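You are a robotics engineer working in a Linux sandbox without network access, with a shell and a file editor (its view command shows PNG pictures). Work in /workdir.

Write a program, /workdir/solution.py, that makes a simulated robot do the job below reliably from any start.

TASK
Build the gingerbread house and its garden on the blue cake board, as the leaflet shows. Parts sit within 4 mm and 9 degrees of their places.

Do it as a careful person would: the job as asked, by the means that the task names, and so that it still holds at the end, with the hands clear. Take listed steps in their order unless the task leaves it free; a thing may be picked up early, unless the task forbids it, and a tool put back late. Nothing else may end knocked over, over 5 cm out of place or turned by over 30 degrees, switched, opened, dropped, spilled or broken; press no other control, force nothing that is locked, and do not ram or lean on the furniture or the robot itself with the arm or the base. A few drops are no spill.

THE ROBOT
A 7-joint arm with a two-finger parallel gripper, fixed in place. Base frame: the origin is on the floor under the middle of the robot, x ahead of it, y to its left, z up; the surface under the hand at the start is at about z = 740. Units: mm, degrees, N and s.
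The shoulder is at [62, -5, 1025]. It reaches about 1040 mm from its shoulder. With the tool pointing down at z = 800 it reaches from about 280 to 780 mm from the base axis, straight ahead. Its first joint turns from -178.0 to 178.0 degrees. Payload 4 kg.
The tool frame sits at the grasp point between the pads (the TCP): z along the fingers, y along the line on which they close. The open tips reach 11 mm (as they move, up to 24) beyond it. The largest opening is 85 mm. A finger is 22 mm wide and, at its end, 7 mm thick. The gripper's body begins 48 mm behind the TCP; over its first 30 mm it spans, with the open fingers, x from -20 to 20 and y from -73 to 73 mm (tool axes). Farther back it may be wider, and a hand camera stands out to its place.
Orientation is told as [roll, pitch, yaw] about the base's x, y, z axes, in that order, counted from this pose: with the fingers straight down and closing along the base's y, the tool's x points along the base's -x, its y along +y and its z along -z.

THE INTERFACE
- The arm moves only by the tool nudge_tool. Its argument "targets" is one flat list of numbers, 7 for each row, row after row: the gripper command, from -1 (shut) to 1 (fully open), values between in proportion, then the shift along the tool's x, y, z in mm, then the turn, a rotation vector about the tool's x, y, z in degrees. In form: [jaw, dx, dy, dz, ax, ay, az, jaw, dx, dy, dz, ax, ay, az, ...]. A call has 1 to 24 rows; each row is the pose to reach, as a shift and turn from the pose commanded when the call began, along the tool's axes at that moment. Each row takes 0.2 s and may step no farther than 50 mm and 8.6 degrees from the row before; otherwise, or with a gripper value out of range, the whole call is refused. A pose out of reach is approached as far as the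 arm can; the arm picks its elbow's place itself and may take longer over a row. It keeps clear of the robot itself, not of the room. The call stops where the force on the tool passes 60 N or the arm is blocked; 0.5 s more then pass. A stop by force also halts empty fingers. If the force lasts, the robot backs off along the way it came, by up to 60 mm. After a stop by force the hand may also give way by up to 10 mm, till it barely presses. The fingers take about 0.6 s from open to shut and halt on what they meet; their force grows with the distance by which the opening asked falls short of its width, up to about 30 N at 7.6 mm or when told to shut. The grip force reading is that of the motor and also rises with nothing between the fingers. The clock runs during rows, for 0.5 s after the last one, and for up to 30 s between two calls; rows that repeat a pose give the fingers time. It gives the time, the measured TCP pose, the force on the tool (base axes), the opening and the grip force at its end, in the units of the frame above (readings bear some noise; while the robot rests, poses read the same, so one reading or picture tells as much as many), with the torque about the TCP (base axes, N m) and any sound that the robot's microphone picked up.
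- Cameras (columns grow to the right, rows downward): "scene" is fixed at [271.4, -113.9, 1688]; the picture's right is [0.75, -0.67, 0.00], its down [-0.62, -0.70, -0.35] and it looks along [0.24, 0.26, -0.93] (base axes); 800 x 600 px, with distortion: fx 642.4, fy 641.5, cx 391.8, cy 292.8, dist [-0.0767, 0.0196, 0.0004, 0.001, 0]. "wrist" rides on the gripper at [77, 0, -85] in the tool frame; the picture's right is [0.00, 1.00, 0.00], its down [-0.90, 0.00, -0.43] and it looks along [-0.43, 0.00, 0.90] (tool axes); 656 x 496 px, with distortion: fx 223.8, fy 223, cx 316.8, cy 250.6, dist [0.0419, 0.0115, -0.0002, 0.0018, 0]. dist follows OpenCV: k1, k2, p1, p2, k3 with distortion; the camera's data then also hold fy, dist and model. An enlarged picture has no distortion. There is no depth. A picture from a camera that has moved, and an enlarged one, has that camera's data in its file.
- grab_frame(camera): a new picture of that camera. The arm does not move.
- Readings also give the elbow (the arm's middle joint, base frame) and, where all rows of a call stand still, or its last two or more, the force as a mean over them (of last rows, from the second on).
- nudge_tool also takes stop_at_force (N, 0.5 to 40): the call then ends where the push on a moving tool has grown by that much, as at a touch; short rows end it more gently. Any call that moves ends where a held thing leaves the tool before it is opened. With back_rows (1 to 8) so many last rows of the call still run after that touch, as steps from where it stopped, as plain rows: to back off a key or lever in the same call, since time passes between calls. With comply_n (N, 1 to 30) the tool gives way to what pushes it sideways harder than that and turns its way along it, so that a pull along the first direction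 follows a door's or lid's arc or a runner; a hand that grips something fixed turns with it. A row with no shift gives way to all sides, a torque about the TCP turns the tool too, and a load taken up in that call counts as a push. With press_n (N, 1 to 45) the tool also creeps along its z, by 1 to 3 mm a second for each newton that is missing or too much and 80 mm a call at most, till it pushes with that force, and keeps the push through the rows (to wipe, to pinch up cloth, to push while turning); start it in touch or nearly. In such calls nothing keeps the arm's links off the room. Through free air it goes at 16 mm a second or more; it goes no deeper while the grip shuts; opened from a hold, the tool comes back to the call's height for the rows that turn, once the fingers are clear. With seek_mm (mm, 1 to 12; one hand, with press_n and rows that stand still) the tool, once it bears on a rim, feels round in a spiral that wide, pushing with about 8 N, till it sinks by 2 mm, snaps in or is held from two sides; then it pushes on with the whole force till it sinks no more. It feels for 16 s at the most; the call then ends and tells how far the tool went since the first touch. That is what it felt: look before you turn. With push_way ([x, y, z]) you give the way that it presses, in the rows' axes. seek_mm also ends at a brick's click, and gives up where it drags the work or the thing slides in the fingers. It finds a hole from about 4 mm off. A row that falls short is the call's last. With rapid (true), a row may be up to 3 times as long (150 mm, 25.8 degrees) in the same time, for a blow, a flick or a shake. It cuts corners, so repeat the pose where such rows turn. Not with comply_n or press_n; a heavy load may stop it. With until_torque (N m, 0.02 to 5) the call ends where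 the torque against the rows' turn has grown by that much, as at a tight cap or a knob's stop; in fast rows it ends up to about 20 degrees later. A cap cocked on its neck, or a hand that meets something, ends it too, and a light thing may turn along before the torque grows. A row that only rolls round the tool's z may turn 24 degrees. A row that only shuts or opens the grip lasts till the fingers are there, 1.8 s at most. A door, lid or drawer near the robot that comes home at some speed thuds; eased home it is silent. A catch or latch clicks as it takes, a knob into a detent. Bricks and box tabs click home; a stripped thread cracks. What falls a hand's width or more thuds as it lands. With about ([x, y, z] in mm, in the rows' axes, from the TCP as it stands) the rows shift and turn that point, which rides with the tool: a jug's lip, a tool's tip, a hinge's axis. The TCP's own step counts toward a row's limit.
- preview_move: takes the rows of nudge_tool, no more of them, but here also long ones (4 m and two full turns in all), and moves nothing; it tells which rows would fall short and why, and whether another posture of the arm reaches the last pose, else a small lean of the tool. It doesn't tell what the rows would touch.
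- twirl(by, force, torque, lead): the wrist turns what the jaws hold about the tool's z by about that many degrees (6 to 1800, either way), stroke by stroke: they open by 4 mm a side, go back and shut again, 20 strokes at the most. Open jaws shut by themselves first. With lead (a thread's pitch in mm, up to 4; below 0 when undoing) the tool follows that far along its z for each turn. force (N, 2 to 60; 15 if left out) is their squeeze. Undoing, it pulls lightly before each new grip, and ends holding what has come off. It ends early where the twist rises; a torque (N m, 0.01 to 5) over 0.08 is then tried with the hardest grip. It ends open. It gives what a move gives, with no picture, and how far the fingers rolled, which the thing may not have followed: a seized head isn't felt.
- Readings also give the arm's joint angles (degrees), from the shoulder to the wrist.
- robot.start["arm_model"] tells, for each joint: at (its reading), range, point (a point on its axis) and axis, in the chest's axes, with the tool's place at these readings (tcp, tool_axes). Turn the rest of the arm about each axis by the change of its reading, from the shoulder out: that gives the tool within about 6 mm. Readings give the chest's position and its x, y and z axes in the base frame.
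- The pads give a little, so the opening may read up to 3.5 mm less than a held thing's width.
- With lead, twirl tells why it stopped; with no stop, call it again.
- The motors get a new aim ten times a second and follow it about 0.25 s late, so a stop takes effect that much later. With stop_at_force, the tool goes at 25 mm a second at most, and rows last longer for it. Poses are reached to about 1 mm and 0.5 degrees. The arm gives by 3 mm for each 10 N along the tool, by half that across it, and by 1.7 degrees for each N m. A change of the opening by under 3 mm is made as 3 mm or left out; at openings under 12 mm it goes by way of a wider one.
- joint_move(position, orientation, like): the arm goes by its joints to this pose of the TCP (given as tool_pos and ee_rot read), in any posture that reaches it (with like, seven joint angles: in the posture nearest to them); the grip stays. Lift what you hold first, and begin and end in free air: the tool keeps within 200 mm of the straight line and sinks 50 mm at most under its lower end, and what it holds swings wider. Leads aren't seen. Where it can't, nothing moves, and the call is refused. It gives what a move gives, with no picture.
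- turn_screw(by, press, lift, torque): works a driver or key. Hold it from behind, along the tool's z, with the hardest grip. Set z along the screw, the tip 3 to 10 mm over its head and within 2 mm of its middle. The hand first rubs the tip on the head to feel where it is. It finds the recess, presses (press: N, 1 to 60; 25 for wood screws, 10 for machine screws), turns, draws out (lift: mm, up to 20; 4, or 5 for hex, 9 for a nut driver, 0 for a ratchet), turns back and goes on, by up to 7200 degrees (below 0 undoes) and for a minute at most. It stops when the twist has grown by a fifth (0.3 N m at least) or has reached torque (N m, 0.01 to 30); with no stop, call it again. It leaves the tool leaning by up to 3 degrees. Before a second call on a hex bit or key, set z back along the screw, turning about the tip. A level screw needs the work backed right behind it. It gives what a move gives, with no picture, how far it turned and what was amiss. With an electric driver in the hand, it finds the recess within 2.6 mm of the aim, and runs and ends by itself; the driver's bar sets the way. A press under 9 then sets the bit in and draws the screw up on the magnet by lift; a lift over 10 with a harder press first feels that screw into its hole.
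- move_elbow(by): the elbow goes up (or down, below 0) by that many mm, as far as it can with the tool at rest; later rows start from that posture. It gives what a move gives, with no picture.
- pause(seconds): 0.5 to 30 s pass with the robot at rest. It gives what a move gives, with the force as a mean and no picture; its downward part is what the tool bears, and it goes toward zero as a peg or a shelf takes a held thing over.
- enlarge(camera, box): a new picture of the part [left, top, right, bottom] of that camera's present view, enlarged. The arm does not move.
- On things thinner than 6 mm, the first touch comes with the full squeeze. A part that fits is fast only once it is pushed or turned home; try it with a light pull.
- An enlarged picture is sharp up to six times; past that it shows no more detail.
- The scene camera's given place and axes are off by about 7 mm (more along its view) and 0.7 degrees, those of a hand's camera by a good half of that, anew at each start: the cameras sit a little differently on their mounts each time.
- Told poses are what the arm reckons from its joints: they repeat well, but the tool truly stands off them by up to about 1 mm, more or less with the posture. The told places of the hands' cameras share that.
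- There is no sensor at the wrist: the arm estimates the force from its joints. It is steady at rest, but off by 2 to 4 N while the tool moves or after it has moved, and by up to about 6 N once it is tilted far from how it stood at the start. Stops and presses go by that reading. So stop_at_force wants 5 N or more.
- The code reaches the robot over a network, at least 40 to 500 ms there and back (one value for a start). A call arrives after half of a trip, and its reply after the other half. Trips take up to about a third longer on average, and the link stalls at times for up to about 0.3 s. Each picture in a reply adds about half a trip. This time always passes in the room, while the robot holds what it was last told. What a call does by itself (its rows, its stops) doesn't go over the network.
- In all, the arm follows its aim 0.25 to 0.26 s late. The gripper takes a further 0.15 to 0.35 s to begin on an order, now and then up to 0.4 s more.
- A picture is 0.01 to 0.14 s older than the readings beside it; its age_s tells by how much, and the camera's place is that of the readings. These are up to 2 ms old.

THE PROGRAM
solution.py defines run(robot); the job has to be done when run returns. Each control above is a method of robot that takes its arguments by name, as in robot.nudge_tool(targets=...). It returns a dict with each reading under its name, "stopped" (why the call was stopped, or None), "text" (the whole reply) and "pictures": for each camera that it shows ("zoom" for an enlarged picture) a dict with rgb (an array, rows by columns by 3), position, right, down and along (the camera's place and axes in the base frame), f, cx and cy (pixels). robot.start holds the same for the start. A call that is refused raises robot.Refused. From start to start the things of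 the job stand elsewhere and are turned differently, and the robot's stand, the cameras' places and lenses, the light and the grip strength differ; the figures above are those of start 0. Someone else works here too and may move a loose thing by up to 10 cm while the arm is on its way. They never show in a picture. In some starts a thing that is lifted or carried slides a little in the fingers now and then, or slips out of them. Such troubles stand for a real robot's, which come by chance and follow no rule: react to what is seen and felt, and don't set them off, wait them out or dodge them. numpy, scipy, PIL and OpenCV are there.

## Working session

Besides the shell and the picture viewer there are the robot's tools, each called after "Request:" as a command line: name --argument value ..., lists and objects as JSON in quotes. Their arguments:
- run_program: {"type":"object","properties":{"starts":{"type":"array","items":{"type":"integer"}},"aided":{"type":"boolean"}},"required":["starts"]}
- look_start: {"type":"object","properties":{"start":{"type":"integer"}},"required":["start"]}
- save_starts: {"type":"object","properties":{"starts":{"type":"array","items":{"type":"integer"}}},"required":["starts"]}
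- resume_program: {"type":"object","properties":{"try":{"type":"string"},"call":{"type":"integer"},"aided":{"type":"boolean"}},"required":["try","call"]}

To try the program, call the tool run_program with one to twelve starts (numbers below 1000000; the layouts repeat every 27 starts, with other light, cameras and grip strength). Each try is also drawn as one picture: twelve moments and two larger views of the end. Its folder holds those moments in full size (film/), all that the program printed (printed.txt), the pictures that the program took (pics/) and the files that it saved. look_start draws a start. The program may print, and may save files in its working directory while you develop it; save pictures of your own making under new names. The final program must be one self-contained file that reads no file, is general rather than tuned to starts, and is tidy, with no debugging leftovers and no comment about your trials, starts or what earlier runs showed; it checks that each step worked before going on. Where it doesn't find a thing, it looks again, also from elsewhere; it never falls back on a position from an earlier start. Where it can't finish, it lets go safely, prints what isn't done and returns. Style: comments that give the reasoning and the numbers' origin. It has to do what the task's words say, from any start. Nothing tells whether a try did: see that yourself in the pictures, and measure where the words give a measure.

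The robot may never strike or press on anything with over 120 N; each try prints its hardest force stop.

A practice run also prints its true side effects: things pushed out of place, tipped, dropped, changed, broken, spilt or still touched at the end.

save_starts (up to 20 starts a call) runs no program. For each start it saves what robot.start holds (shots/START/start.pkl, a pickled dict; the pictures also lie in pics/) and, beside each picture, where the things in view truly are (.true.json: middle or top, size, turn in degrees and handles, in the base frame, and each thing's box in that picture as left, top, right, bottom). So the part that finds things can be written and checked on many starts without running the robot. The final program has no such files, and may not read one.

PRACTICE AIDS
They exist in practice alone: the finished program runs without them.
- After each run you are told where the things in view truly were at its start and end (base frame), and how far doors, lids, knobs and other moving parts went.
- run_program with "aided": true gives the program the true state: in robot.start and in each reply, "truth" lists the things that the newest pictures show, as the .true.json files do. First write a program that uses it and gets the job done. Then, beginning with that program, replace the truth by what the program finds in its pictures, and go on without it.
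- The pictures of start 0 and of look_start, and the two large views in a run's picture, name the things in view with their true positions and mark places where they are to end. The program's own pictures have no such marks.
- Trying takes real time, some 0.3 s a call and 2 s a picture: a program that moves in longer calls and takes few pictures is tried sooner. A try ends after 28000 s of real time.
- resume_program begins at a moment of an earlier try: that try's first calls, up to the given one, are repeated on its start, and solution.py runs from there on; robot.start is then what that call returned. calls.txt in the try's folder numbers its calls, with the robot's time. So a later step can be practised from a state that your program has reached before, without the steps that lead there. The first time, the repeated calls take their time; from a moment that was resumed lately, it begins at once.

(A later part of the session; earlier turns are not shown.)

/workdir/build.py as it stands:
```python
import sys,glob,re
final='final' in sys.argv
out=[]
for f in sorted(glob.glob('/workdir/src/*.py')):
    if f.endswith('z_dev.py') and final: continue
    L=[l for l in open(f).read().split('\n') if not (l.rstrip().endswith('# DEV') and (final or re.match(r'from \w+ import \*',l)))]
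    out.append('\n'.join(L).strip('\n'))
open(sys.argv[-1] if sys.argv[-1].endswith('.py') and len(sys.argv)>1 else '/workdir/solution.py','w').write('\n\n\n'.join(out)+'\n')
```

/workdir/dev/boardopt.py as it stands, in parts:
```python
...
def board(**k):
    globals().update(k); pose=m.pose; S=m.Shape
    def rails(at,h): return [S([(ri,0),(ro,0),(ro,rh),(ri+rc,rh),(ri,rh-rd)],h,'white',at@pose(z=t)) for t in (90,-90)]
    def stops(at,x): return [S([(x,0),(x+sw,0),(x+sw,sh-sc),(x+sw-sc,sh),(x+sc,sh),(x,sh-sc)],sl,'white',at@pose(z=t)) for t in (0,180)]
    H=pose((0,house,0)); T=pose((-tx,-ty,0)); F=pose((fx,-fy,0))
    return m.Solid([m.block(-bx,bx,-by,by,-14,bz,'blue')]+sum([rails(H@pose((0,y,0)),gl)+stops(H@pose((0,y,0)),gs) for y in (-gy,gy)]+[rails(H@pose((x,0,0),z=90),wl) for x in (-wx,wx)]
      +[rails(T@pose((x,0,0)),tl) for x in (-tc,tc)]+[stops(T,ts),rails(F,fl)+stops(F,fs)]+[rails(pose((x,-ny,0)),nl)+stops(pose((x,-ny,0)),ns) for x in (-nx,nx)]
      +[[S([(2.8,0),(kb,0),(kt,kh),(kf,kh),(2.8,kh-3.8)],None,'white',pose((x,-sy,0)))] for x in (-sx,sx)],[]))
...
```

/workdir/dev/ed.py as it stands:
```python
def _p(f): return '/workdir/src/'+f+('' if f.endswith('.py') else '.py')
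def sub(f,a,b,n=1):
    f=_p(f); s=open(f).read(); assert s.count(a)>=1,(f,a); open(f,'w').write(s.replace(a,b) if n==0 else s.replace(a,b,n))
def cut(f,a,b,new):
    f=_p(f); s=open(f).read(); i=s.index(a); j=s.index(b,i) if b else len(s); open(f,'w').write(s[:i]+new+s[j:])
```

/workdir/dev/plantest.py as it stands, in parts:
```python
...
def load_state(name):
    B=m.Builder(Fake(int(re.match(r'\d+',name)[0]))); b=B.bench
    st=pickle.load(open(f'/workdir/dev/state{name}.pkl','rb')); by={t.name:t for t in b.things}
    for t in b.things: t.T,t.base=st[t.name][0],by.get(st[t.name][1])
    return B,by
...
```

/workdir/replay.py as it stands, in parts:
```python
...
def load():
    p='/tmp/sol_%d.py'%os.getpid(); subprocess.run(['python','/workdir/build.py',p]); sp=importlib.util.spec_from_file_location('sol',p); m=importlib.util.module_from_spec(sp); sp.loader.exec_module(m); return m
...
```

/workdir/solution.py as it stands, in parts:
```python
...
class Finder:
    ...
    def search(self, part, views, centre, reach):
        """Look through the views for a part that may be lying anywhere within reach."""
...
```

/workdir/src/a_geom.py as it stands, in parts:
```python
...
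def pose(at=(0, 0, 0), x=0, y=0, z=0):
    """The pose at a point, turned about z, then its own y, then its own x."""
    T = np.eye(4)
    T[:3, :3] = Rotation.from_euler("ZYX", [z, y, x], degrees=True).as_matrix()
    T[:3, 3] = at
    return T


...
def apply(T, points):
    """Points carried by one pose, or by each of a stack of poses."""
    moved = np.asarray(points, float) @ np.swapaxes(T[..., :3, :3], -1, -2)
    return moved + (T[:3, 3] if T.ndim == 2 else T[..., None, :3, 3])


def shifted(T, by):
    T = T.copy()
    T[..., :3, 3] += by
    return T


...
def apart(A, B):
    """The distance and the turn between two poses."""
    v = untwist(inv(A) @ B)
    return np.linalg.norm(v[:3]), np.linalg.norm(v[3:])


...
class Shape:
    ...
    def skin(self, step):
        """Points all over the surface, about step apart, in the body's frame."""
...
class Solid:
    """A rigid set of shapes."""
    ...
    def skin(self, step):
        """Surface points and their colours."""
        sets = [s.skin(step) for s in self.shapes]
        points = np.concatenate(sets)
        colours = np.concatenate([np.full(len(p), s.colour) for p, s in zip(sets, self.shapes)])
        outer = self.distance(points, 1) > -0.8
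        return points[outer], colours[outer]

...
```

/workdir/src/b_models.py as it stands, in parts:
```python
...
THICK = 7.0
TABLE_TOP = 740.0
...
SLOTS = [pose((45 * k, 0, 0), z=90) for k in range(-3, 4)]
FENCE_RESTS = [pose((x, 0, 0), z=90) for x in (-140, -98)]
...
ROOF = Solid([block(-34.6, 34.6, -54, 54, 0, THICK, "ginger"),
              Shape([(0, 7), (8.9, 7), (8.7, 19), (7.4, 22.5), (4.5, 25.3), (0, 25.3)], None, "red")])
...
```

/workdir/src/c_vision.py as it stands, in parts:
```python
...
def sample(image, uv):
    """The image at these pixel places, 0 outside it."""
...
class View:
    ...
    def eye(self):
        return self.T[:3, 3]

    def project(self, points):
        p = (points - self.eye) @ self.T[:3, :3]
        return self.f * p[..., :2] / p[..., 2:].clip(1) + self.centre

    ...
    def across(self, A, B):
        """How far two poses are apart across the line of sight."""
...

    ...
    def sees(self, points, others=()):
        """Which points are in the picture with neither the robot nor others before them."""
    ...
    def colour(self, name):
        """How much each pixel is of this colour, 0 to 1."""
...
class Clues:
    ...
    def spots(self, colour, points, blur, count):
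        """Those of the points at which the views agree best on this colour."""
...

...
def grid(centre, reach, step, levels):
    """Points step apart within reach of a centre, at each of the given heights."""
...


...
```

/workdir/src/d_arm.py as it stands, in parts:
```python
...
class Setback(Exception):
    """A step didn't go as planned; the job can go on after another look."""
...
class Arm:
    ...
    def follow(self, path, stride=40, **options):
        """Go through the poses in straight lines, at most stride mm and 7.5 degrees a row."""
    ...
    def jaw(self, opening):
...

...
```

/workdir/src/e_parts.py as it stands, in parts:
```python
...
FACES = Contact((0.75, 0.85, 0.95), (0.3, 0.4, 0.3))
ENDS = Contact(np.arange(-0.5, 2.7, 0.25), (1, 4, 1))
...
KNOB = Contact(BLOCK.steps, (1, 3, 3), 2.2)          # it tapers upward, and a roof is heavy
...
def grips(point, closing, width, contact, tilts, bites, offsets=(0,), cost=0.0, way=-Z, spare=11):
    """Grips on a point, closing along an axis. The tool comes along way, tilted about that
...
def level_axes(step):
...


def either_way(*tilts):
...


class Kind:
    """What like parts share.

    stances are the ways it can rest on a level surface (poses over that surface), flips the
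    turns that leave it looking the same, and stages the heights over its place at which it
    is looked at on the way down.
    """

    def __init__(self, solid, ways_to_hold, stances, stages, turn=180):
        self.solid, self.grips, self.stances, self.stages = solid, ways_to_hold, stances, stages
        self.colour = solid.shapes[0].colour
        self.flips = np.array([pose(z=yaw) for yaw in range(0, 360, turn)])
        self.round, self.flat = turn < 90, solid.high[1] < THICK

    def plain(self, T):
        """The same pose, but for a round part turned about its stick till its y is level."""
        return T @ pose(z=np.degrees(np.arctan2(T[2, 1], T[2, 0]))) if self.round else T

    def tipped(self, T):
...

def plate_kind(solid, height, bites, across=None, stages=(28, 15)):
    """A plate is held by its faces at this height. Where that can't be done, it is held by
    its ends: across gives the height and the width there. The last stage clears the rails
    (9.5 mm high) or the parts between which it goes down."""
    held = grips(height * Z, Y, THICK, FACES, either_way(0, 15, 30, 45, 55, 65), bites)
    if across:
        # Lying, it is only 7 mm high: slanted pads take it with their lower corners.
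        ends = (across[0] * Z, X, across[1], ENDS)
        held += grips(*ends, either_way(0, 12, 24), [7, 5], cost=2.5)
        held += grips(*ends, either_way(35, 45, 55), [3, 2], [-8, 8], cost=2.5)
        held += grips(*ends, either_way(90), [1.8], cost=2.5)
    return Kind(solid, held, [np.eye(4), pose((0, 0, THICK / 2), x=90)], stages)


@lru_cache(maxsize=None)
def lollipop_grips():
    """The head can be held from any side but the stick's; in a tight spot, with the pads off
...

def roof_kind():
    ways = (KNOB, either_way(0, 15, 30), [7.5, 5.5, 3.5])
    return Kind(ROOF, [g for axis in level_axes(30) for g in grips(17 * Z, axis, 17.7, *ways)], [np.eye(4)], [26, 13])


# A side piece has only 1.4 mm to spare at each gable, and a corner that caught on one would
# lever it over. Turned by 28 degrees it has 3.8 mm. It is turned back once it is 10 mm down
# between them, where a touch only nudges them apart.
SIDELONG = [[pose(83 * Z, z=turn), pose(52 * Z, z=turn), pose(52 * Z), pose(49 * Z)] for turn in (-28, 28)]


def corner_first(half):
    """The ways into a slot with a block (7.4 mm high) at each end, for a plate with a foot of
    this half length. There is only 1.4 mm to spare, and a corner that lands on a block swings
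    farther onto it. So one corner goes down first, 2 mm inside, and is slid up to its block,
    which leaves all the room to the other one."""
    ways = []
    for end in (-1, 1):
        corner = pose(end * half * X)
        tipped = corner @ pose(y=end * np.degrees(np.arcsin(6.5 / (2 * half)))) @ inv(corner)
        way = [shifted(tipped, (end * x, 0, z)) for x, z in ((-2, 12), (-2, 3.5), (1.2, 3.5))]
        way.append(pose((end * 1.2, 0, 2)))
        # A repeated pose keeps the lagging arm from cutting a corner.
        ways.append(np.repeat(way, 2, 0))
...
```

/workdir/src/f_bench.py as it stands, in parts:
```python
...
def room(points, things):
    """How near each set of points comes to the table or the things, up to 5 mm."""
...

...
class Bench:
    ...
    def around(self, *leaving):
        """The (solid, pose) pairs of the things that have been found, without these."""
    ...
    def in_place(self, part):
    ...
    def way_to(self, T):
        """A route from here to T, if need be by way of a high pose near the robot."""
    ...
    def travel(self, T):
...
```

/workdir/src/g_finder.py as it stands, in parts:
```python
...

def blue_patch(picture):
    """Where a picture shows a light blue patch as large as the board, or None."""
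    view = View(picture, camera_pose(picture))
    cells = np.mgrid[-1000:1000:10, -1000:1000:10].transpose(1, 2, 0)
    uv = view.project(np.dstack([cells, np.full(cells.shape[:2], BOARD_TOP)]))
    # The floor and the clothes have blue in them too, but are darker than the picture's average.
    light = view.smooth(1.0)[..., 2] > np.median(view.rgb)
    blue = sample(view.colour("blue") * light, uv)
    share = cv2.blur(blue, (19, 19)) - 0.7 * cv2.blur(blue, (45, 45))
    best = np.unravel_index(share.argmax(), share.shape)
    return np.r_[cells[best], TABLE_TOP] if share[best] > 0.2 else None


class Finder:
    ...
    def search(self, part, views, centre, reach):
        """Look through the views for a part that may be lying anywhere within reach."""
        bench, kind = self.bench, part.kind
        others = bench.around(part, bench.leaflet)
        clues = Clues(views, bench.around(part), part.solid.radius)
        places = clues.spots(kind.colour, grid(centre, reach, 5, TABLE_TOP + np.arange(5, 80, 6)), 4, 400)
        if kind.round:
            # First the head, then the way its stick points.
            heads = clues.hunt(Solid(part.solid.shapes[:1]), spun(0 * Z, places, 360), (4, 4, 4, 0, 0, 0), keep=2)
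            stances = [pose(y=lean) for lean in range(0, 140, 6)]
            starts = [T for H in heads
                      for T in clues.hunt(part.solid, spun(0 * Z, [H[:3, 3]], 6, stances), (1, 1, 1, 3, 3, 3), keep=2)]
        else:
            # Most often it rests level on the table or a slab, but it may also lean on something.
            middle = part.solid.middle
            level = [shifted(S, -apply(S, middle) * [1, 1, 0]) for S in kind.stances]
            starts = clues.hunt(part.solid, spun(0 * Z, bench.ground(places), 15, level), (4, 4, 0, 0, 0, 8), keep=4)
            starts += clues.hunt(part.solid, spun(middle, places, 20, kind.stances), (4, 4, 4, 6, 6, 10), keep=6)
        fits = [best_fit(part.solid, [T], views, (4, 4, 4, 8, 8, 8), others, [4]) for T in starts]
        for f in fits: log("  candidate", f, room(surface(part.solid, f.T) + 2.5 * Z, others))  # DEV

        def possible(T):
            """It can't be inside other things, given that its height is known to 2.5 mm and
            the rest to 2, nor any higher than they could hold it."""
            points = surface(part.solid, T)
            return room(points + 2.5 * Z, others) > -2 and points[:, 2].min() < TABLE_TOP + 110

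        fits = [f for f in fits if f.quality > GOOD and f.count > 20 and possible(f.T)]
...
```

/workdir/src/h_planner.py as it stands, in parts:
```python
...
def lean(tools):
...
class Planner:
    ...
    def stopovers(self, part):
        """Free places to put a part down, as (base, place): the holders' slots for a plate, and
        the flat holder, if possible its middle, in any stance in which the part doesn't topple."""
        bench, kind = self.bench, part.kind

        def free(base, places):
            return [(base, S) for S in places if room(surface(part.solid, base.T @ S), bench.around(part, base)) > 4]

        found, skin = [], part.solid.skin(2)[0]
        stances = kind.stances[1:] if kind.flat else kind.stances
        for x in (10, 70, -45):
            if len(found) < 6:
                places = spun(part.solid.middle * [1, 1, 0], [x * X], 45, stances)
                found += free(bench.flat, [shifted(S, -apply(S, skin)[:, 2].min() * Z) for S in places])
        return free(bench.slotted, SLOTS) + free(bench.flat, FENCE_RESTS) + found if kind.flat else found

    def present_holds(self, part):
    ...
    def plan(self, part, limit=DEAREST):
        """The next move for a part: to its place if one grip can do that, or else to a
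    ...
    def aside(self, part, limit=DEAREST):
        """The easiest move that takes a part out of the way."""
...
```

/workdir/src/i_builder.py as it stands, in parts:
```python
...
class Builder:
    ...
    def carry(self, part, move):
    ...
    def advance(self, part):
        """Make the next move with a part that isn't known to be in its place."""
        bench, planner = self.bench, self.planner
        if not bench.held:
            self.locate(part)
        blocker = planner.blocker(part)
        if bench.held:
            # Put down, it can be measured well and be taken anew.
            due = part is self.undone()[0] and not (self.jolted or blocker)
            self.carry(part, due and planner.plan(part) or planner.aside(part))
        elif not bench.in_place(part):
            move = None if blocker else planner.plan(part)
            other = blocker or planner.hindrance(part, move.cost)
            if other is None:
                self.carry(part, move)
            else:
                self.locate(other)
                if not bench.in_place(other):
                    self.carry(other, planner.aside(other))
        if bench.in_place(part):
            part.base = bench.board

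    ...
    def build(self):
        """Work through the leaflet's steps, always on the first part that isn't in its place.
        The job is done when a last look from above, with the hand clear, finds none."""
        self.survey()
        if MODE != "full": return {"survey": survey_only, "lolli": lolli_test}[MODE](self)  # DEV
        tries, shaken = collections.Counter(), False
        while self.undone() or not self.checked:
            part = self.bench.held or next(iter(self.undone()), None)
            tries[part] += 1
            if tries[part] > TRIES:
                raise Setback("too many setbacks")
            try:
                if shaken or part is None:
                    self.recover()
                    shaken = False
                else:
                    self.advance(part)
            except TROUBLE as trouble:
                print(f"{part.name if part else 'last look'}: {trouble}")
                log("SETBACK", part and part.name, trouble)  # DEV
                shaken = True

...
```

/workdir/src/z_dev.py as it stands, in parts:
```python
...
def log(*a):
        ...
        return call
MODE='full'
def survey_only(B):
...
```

```bash
cd /workdir; python build.py; cat replay.py | head -40; cat dev/plantest.py | head -50
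```

```text
import sys,pickle,os,glob,subprocess,importlib.util,traceback,json,numpy as np
def load():
    p='/tmp/sol_%d.py'%os.getpid(); subprocess.run(['python','/workdir/build.py',p]); sp=importlib.util.spec_from_file_location('sol',p); m=importlib.util.module_from_spec(sp); sp.loader.exec_module(m); return m
class End(BaseException): pass
class Replay:
    replay=True
    class Refused(Exception): pass
    def __init__(s,d,limit=10**9):
        s.f=open(d+'/tape.txt'); s.n=0; s.limit=limit
        s.pics=sorted(glob.glob(d+'/pics/*.png'),key=lambda p:int(os.path.basename(p).split('_')[0]))
        s.start=s.fill(json.loads(s.f.readline()))
    def fill(s,r):
        import cv2
        for cam,p in (r.get('pictures') or {}).items():
            f=next((f for f in s.pics if f.endswith('_'+cam+'.png')),None)
            if f is None: raise End('pictures ended')
            s.pics.remove(f)
            for k in ('position','right','down','along','dist'):
                if k in p: p[k]=np.array(p[k])
            p['rgb']=np.ascontiguousarray(cv2.imread(f)[...,::-1])
        return r
    def __getattr__(s,name):
        def call(**kw):
            l=s.f.readline()
            if not l: raise End('tape ended')
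            n,r=json.loads(l)
            s.n+=1
            if s.n>s.limit: raise End('limit')
            if n!=name: raise End('diverged at call %d: %s vs %s'%(s.n,name,n))
            if isinstance(r,str): raise s.Refused(r)
            s.m._state['truth']=r.get('truth') or s.m._state.get('truth')
            return s.fill(r)
        return call
def truth(start):
    th=[]
    for c in ('scene','wrist'):
        for t in json.load(open(f'/workdir/shots/{start%27}/pics/000_{c}.true.json'))['things']:
            if not any(u['name']==t['name'] and u['centre']==t['centre'] for u in th): th.append(t)
    return th
def replay(d,show=True,limit=10**9,m=None):
import sys,time,re; sys.path.insert(0,'/workdir')
from replay import *
m=load(); m._state['dir']='/tmp'
class Fake:
    Refused=Exception
    def __init__(s,n): s.start=pickle.load(open(f'/workdir/shots/{n}/start.pkl','rb'))
def load_state(name):
    B=m.Builder(Fake(int(re.match(r'\d+',name)[0]))); b=B.bench
    st=pickle.load(open(f'/workdir/dev/state{name}.pkl','rb')); by={t.name:t for t in b.things}
    for t in b.things: t.T,t.base=st[t.name][0],by.get(st[t.name][1])
    return B,by
def test(n):
    B,by=load_state(n); b=B.bench; P=B.planner; out=[]; t0=time.time()
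    for p in b.parts:
        s=''
        for k in range(4):
            if p.T is None: s+='LOST'; break
            if b.in_place(p): break
            if p.base is p.holder and p.kind.flat: s='.'; break
            mv=P.plan(p); c=mv.cost; o=P.hindrance(p,c)
            if o:
                mv=P.aside(o); o.T=mv.base.T@mv.place; s+='(%s%.0f)'%(o.name[:3],mv.cost); continue
            if not mv: s+='FAIL'; break
            s+='%.0f'%c+('s' if mv.grip.width==4 else '')+('' if mv.base is b.board else '>')
            p.T=mv.base.T@mv.place
        out.append(s); p.T,p.base=b.board.T@p.goal,b.board
    print('%3s'%n,' '.join('%3s'%o for o in out),' %.0fs'%(time.time()-t0),flush=True)
if __name__=='__main__':
    for n in sys.argv[1:]: test(n)
```

Request:
run_program --starts '[1025]' --aided true

```text
start 1025: the program ran to its end; ended at 640 s after 262 calls; force stops 0; side effects: none; picture: runs/061_start1025/film.png
truly, at the start (base frame, mm): blue cake board middle [541.0, 258.0, 754.0], turned -84.0 degrees; gingerbread window gable middle [603.0, 488.0, 803.0], turned -90.0 degrees; gingerbread door gable middle [648.0, 488.0, 803.0], turned -90.0 degrees; gingerbread side piece middle [378.0, 488.0, 781.0], turned -90.0 degrees; gingerbread side piece middle [423.0, 488.0, 781.0], turned -90.0 degrees; gingerbread roof piece middle [478.0, 32.0, 762.0], turned 0.0 degrees; gingerbread roof piece middle [570.0, 32.0, 762.0], turned 0.0 degrees; gingerbread chimney middle [648.0, 32.0, 768.0], turned -90.0 degrees; forked tree half middle [513.0, 488.0, 783.0], turned -90.0 degrees; pointed tree half middle [558.0, 488.0, 793.0], turned -90.0 degrees; gingerbread figure middle [468.0, 488.0, 783.0], turned -90.0 degrees; red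 lollipop middle [647.0, -16.0, 784.0], turned -90.0 degrees; yellow lollipop middle [650.0, 77.0, 784.0], turned -90.0 degrees; gingerbread fence middle [373.0, 32.0, 766.0], turned -90.0 degrees; gingerbread fence middle [415.0, 32.0, 766.0], turned -90.0 degrees; flat holder middle [513.0, 32.0, 752.0], turned -90.0 degrees
truly, at the end (base frame, mm): blue cake board middle [541.0, 258.0, 754.0], turned -84.0 degrees; gingerbread window gable middle [632.0, 268.0, 807.0], turned -84.0 degrees; gingerbread door gable middle [553.0, 259.0, 807.0], turned -84.0 degrees; gingerbread side piece middle [588.0, 307.0, 785.0], turned -174.0 degrees; gingerbread side piece middle [598.0, 220.0, 785.0], turned -174.0 degrees; gingerbread roof piece middle [588.0, 301.0, 847.0], turned 96.0 degrees; gingerbread roof piece middle [597.0, 226.0, 847.0], turned 96.0 degrees; gingerbread chimney middle [593.0, 263.0, 875.0], turned -84.0 degrees; forked tree half middle [500.0, 342.0, 787.0], turned -84.0 degrees; pointed tree half middle [501.0, 341.0, 797.0], turned -174.0 degrees; gingerbread figure middle [520.0, 173.0, 787.0], turned -84.0 degrees; red lollipop middle [481.0, 276.0, 788.0], turned -53.0 degrees; yellow lollipop middle [487.0, 228.0, 788.0], turned -69.0 degrees; gingerbread fence middle [436.0, 319.0, 770.0], turned -84.0 degrees; gingerbread fence middle [451.0, 176.0, 770.0], turned -84.0 degrees; peg block middle [380.0, -130.0, 760.0], turned -90.0 degrees
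All parts are in their places.
```

```bash
cd /workdir; grep -n -A7 "plan right roof" runs/061_start1025/log.txt | cut -c1-150 | head -3; awk '/plan right roof/{f=1} f&&/pinch|arm|hold/{print; n++} n>13{exit}' runs/061_start1025/log.txt | cut -c1-135; python - <<'EOF'
import glob,re,collections,numpy as np
rows=[]
for f in sorted(glob.glob('/workdir/runs/0[4-6]*/log.txt')):
    L=open(f).read().split('\n')
    for i,l in enumerate(L):
        m=re.search(r'pinch 17.70 (\S+) (\S+) (\S+)',l)
        if m and float(m[3])>2.2:
            g=[float(re.search(r' g(\S+)',x)[1]) for x in L[i+1:i+14] if '   arm' in x][:2]
            rows.append((float(m[1]),float(m[2]),float(m[3]),*g))
r=np.array([x for x in rows if len(x)==5]); print(len(r))
for k,n in enumerate(['short','opening','squeeze','after1','after2']): print(n,np.percentile(r[:,k],[0,5,25,50,75,95,100]).round(2))
EOF
cat > dev/probe_solution.py <<'EOF'
def run(robot):
    s=robot.start
    print({k:s[k] for k in ('t','tool_pos','ee_rot','opening','grasp_force','force')}, s.get('stopped'))
    r=robot.pause(seconds=1); print(r['opening'],r['grasp_force'])
EOF
cp dev/probe_solution.py solution.py
```

```text
191:[298/42] plan right roof 1.22 board w 17.70 tilts 0.12 38.00
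192-[305/42]    arm [570.7, 31.1, 829.8] [0.2, 0.0, 149.9] o29.1 g0.0 F[0.6, 0.8, -0.2] q[8, 41, 7, 90, -6, 50, -29]   [ 0.33 -0.09  0.15 -0.09 -0.01 
193-[305/42] confirm right roof q1.00/1.00 s0.75 n133 at [570.3  31.2 749.1] ypr [-0.   0.  -0.1]
[305/42]    arm [570.7, 31.1, 829.8] [0.2, 0.0, 149.9] o29.1 g0.0 F[0.6, 0.8, -0.2] q[8, 41, 7, 90, -6, 50, -29]   [ 0.33 -0.09  0.15 -
[309/42]    arm [570.7, 31.6, 784.6] [0.2, 0.0, 149.9] o29.1 g0.0 F[-0.4, 0.9, 0.8] q[8, 45, 7, 92, -6, 44, -28]   [ 0.12 -0.48 -0.01 -
[310/42]    arm [570.8, 31.6, 785.0] [0.1, 0.1, 149.9] o17.6 g1.3 F[-0.3, 0.8, 0.9] q[8, 45, 7, 92, -6, 44, -28]   [ 0.19 -0.43 -0.41  
[310/42] pinch 17.70 0.90 17.60 1.30
[312/42]    arm [570.8, 31.6, 785.0] [0.1, 0.1, 149.9] o28.5 g0.1 F[-0.3, 0.9, 0.8] q[8, 45, 7, 92, -6, 44, -28]   [ 0.15 -0.35 -0.32  
[313/42]    arm [570.9, 31.6, 785.0] [0.1, 0.1, 149.9] o17.6 g3.0 F[-0.3, 0.8, 0.7] q[8, 45, 7, 92, -6, 44, -28]   [ 0.21 -0.33 -0.26  
[313/42] pinch 17.70 1.10 17.60 3.00
[319/42]    arm [597.0, 212.5, 891.5] [-21.5, 32.3, -120.1] o17.6 g2.6 F[1.8, 0.6, -0.7] q[-18, 52, -38, 79, -11, 55, 64]   [-0.6  -0.2
[321/42]    arm [597.0, 212.9, 891.8] [-21.4, 32.3, -120.1] o17.6 g1.9 F[1.1, 1.3, -0.8] q[-7, 47, -17, 79, -30, 60, 78]   [-0.03 -0.42
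[321/42] hold q0.94/0.76 s0.69 n112 [-1.17  0.18  0.92  0.42 -0.45  0.06] true-est [1.  1.1 1.1] tilt 38/38 yaw 96.0/96
[325/43]    arm [598.3, 212.8, 879.0] [-21.2, 32.7, -120.0] o17.6 g3.2 F[0.4, 1.4, -0.7] q[-8, 49, -18, 80, -30, 58, 79]   [-0.04 -0.27
[325/43] hold q0.93/0.72 s0.68 n105 [-1.15  0.22  0.89  0.44 -0.4   0.09] true-est [0.6 0.4 0.8] tilt 38/38 yaw 96.0/96
[328/44]    arm [598.7, 212.1, 866.8] [-20.8, 32.5, -120.2] o17.6 g2.1 F[0.0, 0.6, -1.6] q[-8, 49, -18, 81, -30, 56, 80]   [-0.02  0.29
[330/44]    arm [598.8, 212.1, 867.1] [-20.8, 32.5, -120.2] o29.6 g0.1 F[-0.1, 0.6, -1.3] q[-8, 49, -18, 81, -30, 56, 80]   [ 0.18  0.2
76
short [0.9 0.9 0.9 1.1 1.1 1.3 1.5]
opening [17.5  17.5  17.6  17.6  17.62 17.8  18.1 ]
squeeze [2.3  2.3  2.6  2.85 3.2  4.12 9.3 ]
after1 [1.8  2.18 2.38 2.6  2.9  3.7  4.7 ]
after2 [1.8  1.98 2.48 2.7  3.   3.82 4.9 ]
```

Request:
resume_program --try "060_start1025" --call 121

```text
start 1025: the program ran to its end; ended at 321 s after 1 calls; force stops 0; side effects: roof is still touched; picture: runs/062_start1025/film.png
truly, at the start (base frame, mm): blue cake board middle [541.0, 258.0, 754.0], turned -84.0 degrees; gingerbread window gable middle [603.0, 488.0, 803.0], turned -90.0 degrees; gingerbread door gable middle [648.0, 488.0, 803.0], turned -90.0 degrees; gingerbread side piece middle [378.0, 488.0, 781.0], turned -90.0 degrees; gingerbread side piece middle [423.0, 488.0, 781.0], turned -90.0 degrees; gingerbread roof piece middle [478.0, 32.0, 762.0], turned 0.0 degrees; gingerbread roof piece middle [570.0, 32.0, 762.0], turned 0.0 degrees; gingerbread chimney middle [648.0, 32.0, 768.0], turned -90.0 degrees; forked tree half middle [513.0, 488.0, 783.0], turned -90.0 degrees; pointed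 tree half middle [558.0, 488.0, 793.0], turned -90.0 degrees; gingerbread figure middle [468.0, 488.0, 783.0], turned -90.0 degrees; red lollipop middle [647.0, -16.0, 784.0], turned -90.0 degrees; yellow lollipop middle [650.0, 77.0, 784.0], turned -90.0 degrees; gingerbread fence middle [373.0, 32.0, 766.0], turned -90.0 degrees; gingerbread fence middle [415.0, 32.0, 766.0], turned -90.0 degrees; flat holder middle [513.0, 32.0, 752.0], turned -90.0 degrees
truly, at the end (base frame, mm): blue cake board middle [541.0, 258.0, 754.0], turned -84.0 degrees; gingerbread window gable middle [632.0, 268.0, 807.0], turned -84.0 degrees; gingerbread door gable middle [553.0, 259.0, 807.0], turned -84.0 degrees; gingerbread side piece middle [598.0, 220.0, 785.0], turned -174.0 degrees; gingerbread roof piece middle [588.0, 301.0, 847.0], turned 96.0 degrees; gingerbread roof piece middle [570.0, 32.0, 762.0], turned 0.0 degrees; gingerbread chimney middle [648.0, 32.0, 768.0], turned -90.0 degrees; forked tree half middle [513.0, 488.0, 783.0], turned -90.0 degrees; pointed tree half middle [558.0, 488.0, 793.0], turned -90.0 degrees; gingerbread figure middle [468.0, 488.0, 783.0], turned -90.0 degrees; red lollipop middle [647.0, -16.0, 784.0], turned -90.0 degrees; yellow lollipop middle [650.0, 77.0, 784.0], turned -90.0 degrees; gingerbread fence middle [373.0, 32.0, 766.0], turned -90.0 degrees; gingerbread fence middle [415.0, 32.0, 766.0], turned -90.0 degrees; flat holder middle [513.0, 32.0, 752.0], turned -90.0 degrees; folded t-shirt middle [561.0, -150.0, 750.0], turned -91.0 degrees
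{'t': 318.7, 'tool_pos': [570.7, 31.9, 784.9], 'ee_rot': [0.2, 0.1, 150.2], 'opening': 17.6, 'grasp_force': 2.8, 'force': [0.7, 0.1, -0.6]} None
17.6 2.6
```

```bash
cd /workdir; cat > /tmp/e.py <<'EOF'
import sys
sys.path.insert(0,'/workdir/dev')
from ed import *
sub('e_parts.py','''    stances are the ways it can rest on a level surface (poses over that surface), flips the
    turns that leave it looking the same, and stages the heights over its place at which it
    is looked at on the way down.
    """

    def __init__(self, solid, ways_to_hold, stances, stages, turn=180):
        self.solid, self.grips, self.stances, self.stages = solid, ways_to_hold, stances, stages
''','''    stances are the ways it can rest on a level surface (poses over that surface), steady those
    in which it may be put down there, and edgewise the ways it can stand in a holder's slot.
    flips are the turns that leave it looking the same, and stages the heights over its place
    at which it is looked at on the way down.
    """

    def __init__(self, solid, ways_to_hold, stances, stages, turn=180, steady=None, edgewise=()):
        self.solid, self.grips, self.stances, self.stages = solid, ways_to_hold, stances, stages
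        self.steady, self.edgewise = steady or stances, edgewise
''')
cut('e_parts.py','def plate_kind(','@lru_cache(maxsize=None)\ndef lollipop_grips','''def end_grips(point, width, way=-Z):
    """Grips across a plate's width, from a way along the plate or at a slant to it.
    Lying, it is only 7 mm high: slanted pads take it with their lower corners."""
    ends = (point, X, width, ENDS)
    return (grips(*ends, either_way(0, 12, 24), [7, 5], cost=2.5, way=way)
            + grips(*ends, either_way(35, 45, 55), [3, 2], [-8, 8], cost=2.5, way=way)
            + grips(*ends, either_way(90), [1.8], cost=2.5, way=way))


def plate_kind(solid, height, bites, across=None, stages=(28, 15)):
    """A plate is held by its faces at this height. Where that can't be done, it is held by
    its ends: across gives the height and the width there. The last stage clears the rails
    (9.5 mm high) or the parts between which it goes down."""
    held = grips(height * Z, Y, THICK, FACES, either_way(0, 15, 30, 45, 55, 65), bites)
    if across:
        held += end_grips(across[0] * Z, across[1])
    standing, lying = np.eye(4), pose((0, 0, THICK / 2), x=90)
    return Kind(solid, held, [standing, lying], stages, steady=[lying], edgewise=[standing])


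''')
cut('e_parts.py','def roof_kind(','# A side piece has only','''def roof_kind():
    """A roof is laid on by its knob. One that has fallen on the knob is first taken like
    a plate and stood on edge in a slot, where the knob can be had from above at a slant."""
    held, middle = [], THICK / 2 * Z
    for way in (X, -X, Y, -Y):
        # The finger tips stay 5 mm short of the knob.
        edge = middle - way * (ROOF.high - 10)
        held += grips(edge, Z, THICK, FACES, either_way(0, 15, 30), [11, 8], cost=2, way=way)
    held += end_grips(middle, 2 * ROOF.high[0], Y) + end_grips(middle, 2 * ROOF.high[0], -Y)
    for grip in held:
        grip.blind = np.inf
    for axis in level_axes(30):
        knob = (17 * Z, axis, 17.7, KNOB)
        held += grips(*knob, either_way(0, 15, 30), [7.5, 5.5, 3.5])
        held += grips(*knob, either_way(45), [5.5, 3.5], [-4, 4], cost=2)
    # Upside down, it rests on the knob's rim and on a long or a short edge.
    stances = [np.eye(4), pose((0, 0, 24), y=180 - 31.3), pose((0, 0, 25.3), x=180 - 20.3)]
    edgewise = [pose(height * Z, x=90, z=facing) @ pose(-middle, z=spin)
                for height, spin in zip(ROOF.high, (90, 0)) for facing in (0, 180)]
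    return Kind(ROOF, held, stances, [26, 13], steady=stances[:1], edgewise=edgewise)


''')
sub('h_planner.py','''        """Free places to put a part down, as (base, place): the holders' slots for a plate, and
        the flat holder, if possible its middle, in any stance in which the part doesn't topple."""''','''        """Free places to put a part down, as (base, place): the holders' slots, and the top
        of the flat holder, if possible its middle."""''')
sub('h_planner.py','''        stances = kind.stances[1:] if kind.flat else kind.stances
''','')
sub('h_planner.py','''[x * X], 45, stances)''','''[x * X], 45, kind.steady)''')
sub('h_planner.py','''        return free(bench.slotted, SLOTS) + free(bench.flat, FENCE_RESTS) + found if kind.flat else found
''','''        for base, slots in ((bench.flat, FENCE_RESTS), (bench.slotted, SLOTS)):
            found = free(base, [slot @ S for slot in slots for S in kind.edgewise]) + found
        return found
''')
sub('g_finder.py','''def blue_patch(picture):''','''def right_side_up(T, views, others):
    """A roof's pose, or that turned over: its outline is the same either way, and only the knob tells."""
    knob = np.array(list(itertools.product((-3, 3), (-3, 3), (13, 17, 21))))

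    def redness(S):
        points, before = apply(S, knob), [(Solid(ROOF.shapes[:1]), S), *others]
        return sum(np.sum(sample(v.colour("red"), v.project(points[v.sees(points, before)])) - 0.4) for v in views)

    return max(T, T @ pose(THICK * Z, x=180), key=redness)


def blue_patch(picture):''')
sub('g_finder.py','''        places = clues.spots(kind.colour, grid(centre, reach, 5, TABLE_TOP + np.arange(5, 80, 6)), 4, 400)
''','''        # What belongs on top of the house may also have come to rest there.
        heights = TABLE_TOP + np.arange(5, max(80, part.goal[2, 3] + 40), 6)
        places = clues.spots(kind.colour, grid(centre, reach, 5, heights), 4, 400)
''')
sub('g_finder.py','''        for f in fits: log("  candidate"''','''        for found in fits if part.solid is ROOF else []:
            found.T = right_side_up(found.T, views, others)
        for f in fits: log("  candidate"''')
sub('i_builder.py','''            if other is None:
                self.carry(part, move)
''','''            if other is None:
                # Where no whole way is in sight, any move may open one.
                self.carry(part, move or planner.aside(part))
''')
EOF
python /tmp/e.py && python build.py && python - <<'EOF'
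import sys; sys.path.insert(0,'/workdir')
from replay import *
m=load(); k=m.roof_kind(); print(len(k.grips))
sk=m.ROOF.skin(2)[0]
for S in k.stances+k.edgewise:
    p=m.apply(S,sk); print(p.min(0).round(1),p.max(0).round(1))
EOF
sed -n 40,70p replay.py; ls dev/*.pkl | head -40 | tr '\n' ' '
```

```text
500
[-34.6 -54.    0. ] [34.6 54.  25.3]
[-29.6 -54.    0. ] [33.2 54.  42. ]
[-34.6 -53.1   0. ] [34.6 50.6 44. ]
[-54.  -21.8  -0. ] [54.   3.5 69.2]
[-54.   -3.5  -0. ] [54.  21.8 69.2]
[-34.6 -21.8   0. ] [ 34.6   3.5 108. ]
[-34.6  -3.5   0. ] [ 34.6  21.8 108. ]
def replay(d,show=True,limit=10**9,m=None):
    m=m or load(); o=d+'/re'; os.makedirs(o,exist_ok=True)
    for f in glob.glob(o+'/*'): os.remove(f)
    m._state.update(dir=o,show=show,n=0)
    Replay.m=m
    try: m.run(Replay(d,limit))
    except End as e: print(e)
    return m
if __name__=='__main__': replay(sys.argv[1].rstrip('/'),limit=int(sys.argv[2]) if len(sys.argv)>2 else 10**9)
dev/cal.pkl dev/cal2.pkl dev/poses16.pkl dev/scenecal16.pkl dev/state0.pkl dev/state1.pkl dev/state10.pkl dev/state12.pkl dev/state13.pkl dev/state14.pkl dev/state15.pkl dev/state17.pkl dev/state17b.pkl dev/state18.pkl dev/state2.pkl dev/state20.pkl dev/state20b.pkl dev/state22.pkl dev/state24.pkl dev/state3.pkl dev/state4.pkl dev/state5.pkl dev/state7.pkl dev/state8.pkl dev/state9.pkl 
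```

```bash
cd /workdir; cat > dev/rooftest.py <<'EOF'
import sys; sys.path.insert(0,'/workdir/dev')
from plantest import *
def rest(b,p,rng,k):
    """an upside-down pose resting on whatever is there"""
    S=[m.pose((0,0,25.3),x=180),*p.kind.stances[1:]][k]
    skin=p.solid.skin(4)[0]
    while True:
        a,c=b.flat.T@p.rest,b.board.T@m.HOUSE
        xy=a[:3,3]+rng.random()*(c[:3,3]-a[:3,3])+rng.normal(size=3)*25
        T=m.pose((*xy[:2],740),z=rng.random()*360)@S
        for dz in np.arange(0,15,.5):
            if m.room(m.apply(m.shifted(T,dz*m.Z),skin),b.around(p))>=-0.3: return m.shifted(T,dz*m.Z)
for n in sys.argv[1:]:
    B,by=load_state(n); b=B.bench; P=B.planner; rng=np.random.default_rng(int(n))
    for q in b.parts[:5]: q.T,q.base=b.board.T@q.goal,b.board
    p=b.parts[5]; out=[]; t0=time.time(); p.base=None
    for k in (0,1,1,1,2):
        p.T=rest(b,p,rng,k); s='%d:'%k
        for _ in range(5):
            if b.in_place(p): break
            mv=P.plan(p); tag=''
            if not mv: mv=P.aside(p); tag='a'
            if not mv: s+='FAIL'; break
            s+='%s%.0f/w%.0f'%(tag,mv.cost,mv.grip.width)+('' if mv.base is b.board else '>')
            p.T=mv.base.T@mv.place
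        out.append(s)
    print('%3s'%n,'  '.join(out),' %.0fs'%(time.time()-t0),flush=True)
EOF
(timeout 550 python dev/rooftest.py 0 1 2 3 4 5 & timeout 550 python dev/rooftest.py 7 8 9 10 12 13; wait)
```

```text
  0 0:FAIL  1:21/w7>6/w18  1:17/w7>6/w18  1:17/w7>6/w18  2:41/w69>14/w7>8/w18  17s
  7 0:a9/w69>15/w7>7/w18  1:FAIL  1:FAIL  1:16/w7>5/w18  2:a10/w69>13/w7>7/w18  19s
  8 0:22/w69>8/w18  1:19/w7>5/w18  1:19/w7>5/w18  1:21/w7>5/w18  2:20/w69>8/w18  18s
  1 0:a9/w69>15/w7>7/w18  1:22/w7>6/w18  1:18/w7>6/w18  1:21/w7>6/w18  2:a6/w69>14/w7>7/w18  25s
  9 0:a9/w69>16/w7>9/w18  1:FAIL  1:FAIL  1:FAIL  2:22/w69>9/w18  20s
  2 0:22/w69>7/w18  1:FAIL  1:18/w7>6/w18  1:21/w7>6/w18  2:18/w69>7/w18  16s
 10 0:29/w69>10/w18  1:a16/w69>16/w7>9/w18  1:16/w7>5/w18  1:17/w7>5/w18  2:24/w69>10/w18  29s
  3 0:a9/w69>15/w7>8/w18  1:17/w7>5/w18  1:16/w7>5/w18  1:a11/w69>15/w7>8/w18  2:a6/w69>15/w7>8/w18  38s
 12 0:a10/w69>15/w7>7/w18  1:18/w7>5/w18  1:18/w7>5/w18  1:FAIL  2:FAIL  14s
 13 0:a10/w69>14/w7>7/w18  1:18/w7>6/w18  1:21/w7>6/w18  1:a13/w69>14/w7>7/w18  2:22/w69>8/w18  26s
  4 0:a8/w69>16/w7>9/w18  1:19/w7>4/w18  1:FAIL  1:18/w7>4/w18  2:a7/w69>15/w7>9/w18  38s
  5 0:a10/w69>18/w7>5/w18  1:FAIL  1:18/w7>5/w18  1:18/w7>5/w18  2:a8/w69>18/w7>5/w18  19s
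```

```bash
cd /workdir; cat >> src/z_dev.py <<'EOF'
def drop_test(B):
    global TRIES
    TRIES=30
    b,arm=B.bench,B.arm; travel=b.travel; left={b.parts[4]:1,b.parts[5]:2}; rng=np.random.default_rng(int(b.board.T[0,3]*1000))
    def dropping(T):
        p=b.held
        if left.get(p) and b.grip.width==17.7 and T[2,3]>850 and apart(arm.T,T)[0]>100:
            left[p]-=1
            path=b.way_to(T); far=[i for i,P in enumerate(path) if np.linalg.norm((P-T)[:2,3])>55]
            k=max(1,int(far[-1]*rng.uniform(.55,1)))
            arm.follow(path[:k+1],45); log('TESTDROP',p.name,arm.T[:3,3],lean(arm.T))
            keep=arm.asked; arm.jaw(30); arm.jaw(keep)
            arm.stopped='test drop'; raise Setback('test drop')
        travel(T)
    b.travel=dropping
    undone=B.undone; B.undone=lambda:[p for p in undone() if p in b.parts[:6]]
EOF
python - <<'EOF'
import sys
sys.path.insert(0,'/workdir/dev')
from ed import *
sub('i_builder.py','''        if MODE != "full": return {"survey"''','''        if MODE == "drop": drop_test(self)  # DEV
        if MODE in ("survey", "lolli"): return {"survey"''')
sub('z_dev.py',"MODE='full'","MODE='drop'")
EOF
python build.py
```

```text
(no output)
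```

Request:
run_program --starts '[1025,1022,1002,1018]' --aided true

```text
start 1025: the program ran to its end; ended at 510 s after 199 calls; force stops 0; side effects: none; picture: runs/063_start1025/film.png
truly, at the start (base frame, mm): blue cake board middle [541.0, 258.0, 754.0], turned -84.0 degrees; gingerbread window gable middle [603.0, 488.0, 803.0], turned -90.0 degrees; gingerbread door gable middle [648.0, 488.0, 803.0], turned -90.0 degrees; gingerbread side piece middle [378.0, 488.0, 781.0], turned -90.0 degrees; gingerbread side piece middle [423.0, 488.0, 781.0], turned -90.0 degrees; gingerbread roof piece middle [478.0, 32.0, 762.0], turned 0.0 degrees; gingerbread roof piece middle [570.0, 32.0, 762.0], turned 0.0 degrees; gingerbread chimney middle [648.0, 32.0, 768.0], turned -90.0 degrees; forked tree half middle [513.0, 488.0, 783.0], turned -90.0 degrees; pointed tree half middle [558.0, 488.0, 793.0], turned -90.0 degrees; gingerbread figure middle [468.0, 488.0, 783.0], turned -90.0 degrees; red lollipop middle [647.0, -16.0, 784.0], turned -90.0 degrees; yellow lollipop middle [650.0, 77.0, 784.0], turned -90.0 degrees; gingerbread fence middle [373.0, 32.0, 766.0], turned -90.0 degrees; gingerbread fence middle [415.0, 32.0, 766.0], turned -90.0 degrees; flat holder middle [513.0, 32.0, 752.0], turned -90.0 degrees
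truly, at the end (base frame, mm): blue cake board middle [541.0, 258.0, 754.0], turned -84.0 degrees; gingerbread window gable middle [632.0, 268.0, 807.0], turned -84.0 degrees; gingerbread door gable middle [554.0, 260.0, 807.0], turned -84.0 degrees; gingerbread roof piece middle [588.0, 301.0, 847.0], turned 95.0 degrees; gingerbread roof piece middle [598.0, 227.0, 847.0], turned 95.0 degrees; gingerbread chimney middle [648.0, 32.0, 768.0], turned -90.0 degrees; forked tree half middle [513.0, 488.0, 783.0], turned -90.0 degrees; pointed tree half middle [558.0, 488.0, 793.0], turned -90.0 degrees; gingerbread figure middle [468.0, 488.0, 783.0], turned -90.0 degrees; red lollipop middle [647.0, -16.0, 784.0], turned -90.0 degrees; yellow lollipop middle [650.0, 77.0, 784.0], turned -90.0 degrees; gingerbread fence middle [373.0, 32.0, 766.0], turned -90.0 degrees; gingerbread fence middle [415.0, 32.0, 766.0], turned -90.0 degrees
left roof: test drop
right roof: test drop
right roof: test drop
All parts are in their places.

start 1022: the program ran to its end; ended at 469 s after 218 calls; force stops 0; side effects: none; picture: runs/063_start1022/film.png
truly, at the start (base frame, mm): blue cake board middle [489.0, 216.0, 754.0], turned -92.0 degrees; gingerbread window gable middle [556.0, 440.0, 803.0], turned -90.0 degrees; gingerbread door gable middle [601.0, 441.0, 803.0], turned -90.0 degrees; gingerbread side piece middle [331.0, 439.0, 781.0], turned -90.0 degrees; gingerbread side piece middle [376.0, 439.0, 781.0], turned -90.0 degrees; gingerbread roof piece middle [408.0, -6.0, 762.0], turned -1.0 degrees; gingerbread roof piece middle [500.0, -7.0, 762.0], turned -1.0 degrees; gingerbread chimney middle [578.0, -8.0, 768.0], turned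 -91.0 degrees; forked tree half middle [466.0, 440.0, 783.0], turned -90.0 degrees; pointed tree half middle [511.0, 440.0, 793.0], turned -90.0 degrees; gingerbread figure middle [421.0, 440.0, 783.0], turned -90.0 degrees; red lollipop middle [577.0, -55.0, 784.0], turned -91.0 degrees; yellow lollipop middle [580.0, 37.0, 784.0], turned -91.0 degrees; gingerbread fence middle [303.0, -5.0, 766.0], turned -91.0 degrees; gingerbread fence middle [345.0, -5.0, 766.0], turned -91.0 degrees; slotted holder middle [466.0, 440.0, 749.0], turned -90.0 degrees
truly, at the end (base frame, mm): blue cake board middle [489.0, 216.0, 754.0], turned -92.0 degrees; gingerbread window gable middle [580.0, 211.0, 807.0], turned -92.0 degrees; gingerbread door gable middle [502.0, 215.0, 807.0], turned -92.0 degrees; gingerbread roof piece middle [543.0, 250.0, 847.0], turned -93.0 degrees; gingerbread roof piece middle [539.0, 176.0, 847.0], turned 87.0 degrees; gingerbread chimney middle [578.0, -8.0, 768.0], turned -91.0 degrees; forked tree half middle [466.0, 440.0, 783.0], turned -90.0 degrees; pointed tree half middle [511.0, 440.0, 793.0], turned -90.0 degrees; gingerbread figure middle [421.0, 440.0, 783.0], turned -90.0 degrees; red lollipop middle [577.0, -56.0, 784.0], turned -91.0 degrees; yellow lollipop middle [580.0, 37.0, 784.0], turned -91.0 degrees; gingerbread fence middle [303.0, -5.0, 766.0], turned -91.0 degrees; gingerbread fence middle [345.0, -5.0, 766.0], turned -91.0 degrees; slotted holder middle [466.0, 440.0, 749.0], turned -90.0 degrees
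left roof: test drop
right roof: it isn't where it was
right roof: test drop
right roof: test drop
All parts are in their places.

start 1002: the program ran to its end; ended at 431 s after 196 calls; force stops 0; side effects: none; picture: runs/063_start1002/film.png
truly, at the start (base frame, mm): blue cake board middle [293.0, 503.0, 754.0], turned -46.0 degrees; gingerbread window gable middle [161.0, 723.0, 803.0], turned -44.0 degrees; gingerbread door gable middle [192.0, 755.0, 803.0], turned -44.0 degrees; gingerbread side piece middle [3.0, 562.0, 781.0], turned -44.0 degrees; gingerbread side piece middle [35.0, 594.0, 781.0], turned -44.0 degrees; gingerbread roof piece middle [421.0, 325.0, 762.0], turned 45.0 degrees; gingerbread roof piece middle [486.0, 390.0, 762.0], turned 45.0 degrees; gingerbread chimney middle [542.0, 446.0, 768.0], turned -45.0 degrees; forked tree half middle [98.0, 659.0, 783.0], turned -44.0 degrees; pointed tree half middle [129.0, 691.0, 793.0], turned -44.0 degrees; gingerbread figure middle [66.0, 626.0, 783.0], turned -44.0 degrees; red lollipop middle [574.0, 411.0, 784.0], turned -45.0 degrees; yellow lollipop middle [511.0, 479.0, 784.0], turned -45.0 degrees; gingerbread fence middle [347.0, 251.0, 766.0], turned -45.0 degrees; gingerbread fence middle [377.0, 281.0, 766.0], turned -45.0 degrees; dolly peg middle [-36.0, 672.0, 747.0], turned -40.0 degrees
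truly, at the end (base frame, mm): blue cake board middle [293.0, 503.0, 754.0], turned -46.0 degrees; gingerbread window gable middle [358.0, 567.0, 807.0], turned -45.0 degrees; gingerbread door gable middle [301.0, 513.0, 807.0], turned -46.0 degrees; gingerbread roof piece middle [303.0, 566.0, 847.0], turned 134.0 degrees; gingerbread roof piece middle [356.0, 513.0, 847.0], turned 134.0 degrees; gingerbread chimney middle [542.0, 446.0, 768.0], turned -45.0 degrees; forked tree half middle [98.0, 659.0, 783.0], turned -44.0 degrees; pointed tree half middle [129.0, 691.0, 793.0], turned -44.0 degrees; gingerbread figure middle [66.0, 626.0, 783.0], turned -44.0 degrees; red lollipop middle [574.0, 411.0, 784.0], turned -45.0 degrees; yellow lollipop middle [511.0, 479.0, 784.0], turned -45.0 degrees; gingerbread fence middle [347.0, 251.0, 766.0], turned -45.0 degrees; gingerbread fence middle [377.0, 281.0, 766.0], turned -45.0 degrees; slotted holder middle [98.0, 659.0, 749.0], turned -44.0 degrees
left roof: test drop
right roof: test drop
right roof: test drop
All parts are in their places.

start 1018: the program ran to its end; ended at 652 s after 309 calls; force stops 0; side effects: none; picture: runs/063_start1018/film.png
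truly, at the start (base frame, mm): blue cake board middle [461.0, 259.0, 754.0], turned 97.0 degrees; gingerbread window gable middle [619.0, 498.0, 803.0], turned -90.0 degrees; gingerbread door gable middle [664.0, 498.0, 803.0], turned -90.0 degrees; gingerbread side piece middle [394.0, 498.0, 781.0], turned -90.0 degrees; gingerbread side piece middle [439.0, 498.0, 781.0], turned -90.0 degrees; gingerbread roof piece middle [478.0, 32.0, 762.0], turned 0.0 degrees; gingerbread roof piece middle [570.0, 32.0, 762.0], turned 0.0 degrees; gingerbread chimney middle [648.0, 32.0, 768.0], turned -90.0 degrees; forked tree half middle [529.0, 498.0, 783.0], turned -90.0 degrees; pointed tree half middle [574.0, 498.0, 793.0], turned -90.0 degrees; gingerbread figure middle [484.0, 498.0, 783.0], turned -90.0 degrees; red lollipop middle [647.0, -16.0, 784.0], turned -90.0 degrees; yellow lollipop middle [650.0, 77.0, 784.0], turned -90.0 degrees; gingerbread fence middle [373.0, 32.0, 766.0], turned -90.0 degrees; gingerbread fence middle [415.0, 32.0, 766.0], turned -90.0 degrees; flat holder middle [513.0, 32.0, 752.0], turned -90.0 degrees
truly, at the end (base frame, mm): blue cake board middle [461.0, 259.0, 754.0], turned 97.0 degrees; gingerbread window gable middle [371.0, 247.0, 807.0], turned -83.0 degrees; gingerbread door gable middle [448.0, 257.0, 807.0], turned -83.0 degrees; gingerbread side piece middle [415.0, 209.0, 785.0], turned -173.0 degrees; gingerbread side piece middle [404.0, 296.0, 785.0], turned -173.0 degrees; gingerbread roof piece middle [414.0, 215.0, 847.0], turned 97.0 degrees; gingerbread roof piece middle [493.0, 117.0, 753.0], turned 81.0 degrees; gingerbread chimney middle [648.0, 32.0, 768.0], turned -90.0 degrees; forked tree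 half middle [529.0, 498.0, 783.0], turned -90.0 degrees; pointed tree half middle [574.0, 498.0, 793.0], turned -90.0 degrees; gingerbread figure middle [484.0, 498.0, 783.0], turned -90.0 degrees; red lollipop middle [647.0, -16.0, 784.0], turned -90.0 degrees; yellow lollipop middle [650.0, 77.0, 784.0], turned -90.0 degrees; gingerbread fence middle [373.0, 32.0, 766.0], turned -90.0 degrees; gingerbread fence middle [415.0, 32.0, 766.0], turned -90.0 degrees
left roof: test drop
right roof: test drop
right roof: no grip can move the right roof
right roof: no grip can move the right roof
right roof: no grip can move the right roof
right roof: no grip can move the right roof
right roof: no grip can move the right roof
right roof: no grip can move the right roof
right roof: no grip can move the right roof
right roof: no grip can move the right roof
right roof: no grip can move the right roof
right roof: no grip can move the right roof
right roof: no grip can move the right roof
right roof: no grip can move the right roof
right roof: no grip can move the right roof
right roof: no grip can move the right roof
Stopped: too many setbacks. Not in place: right roof.
```

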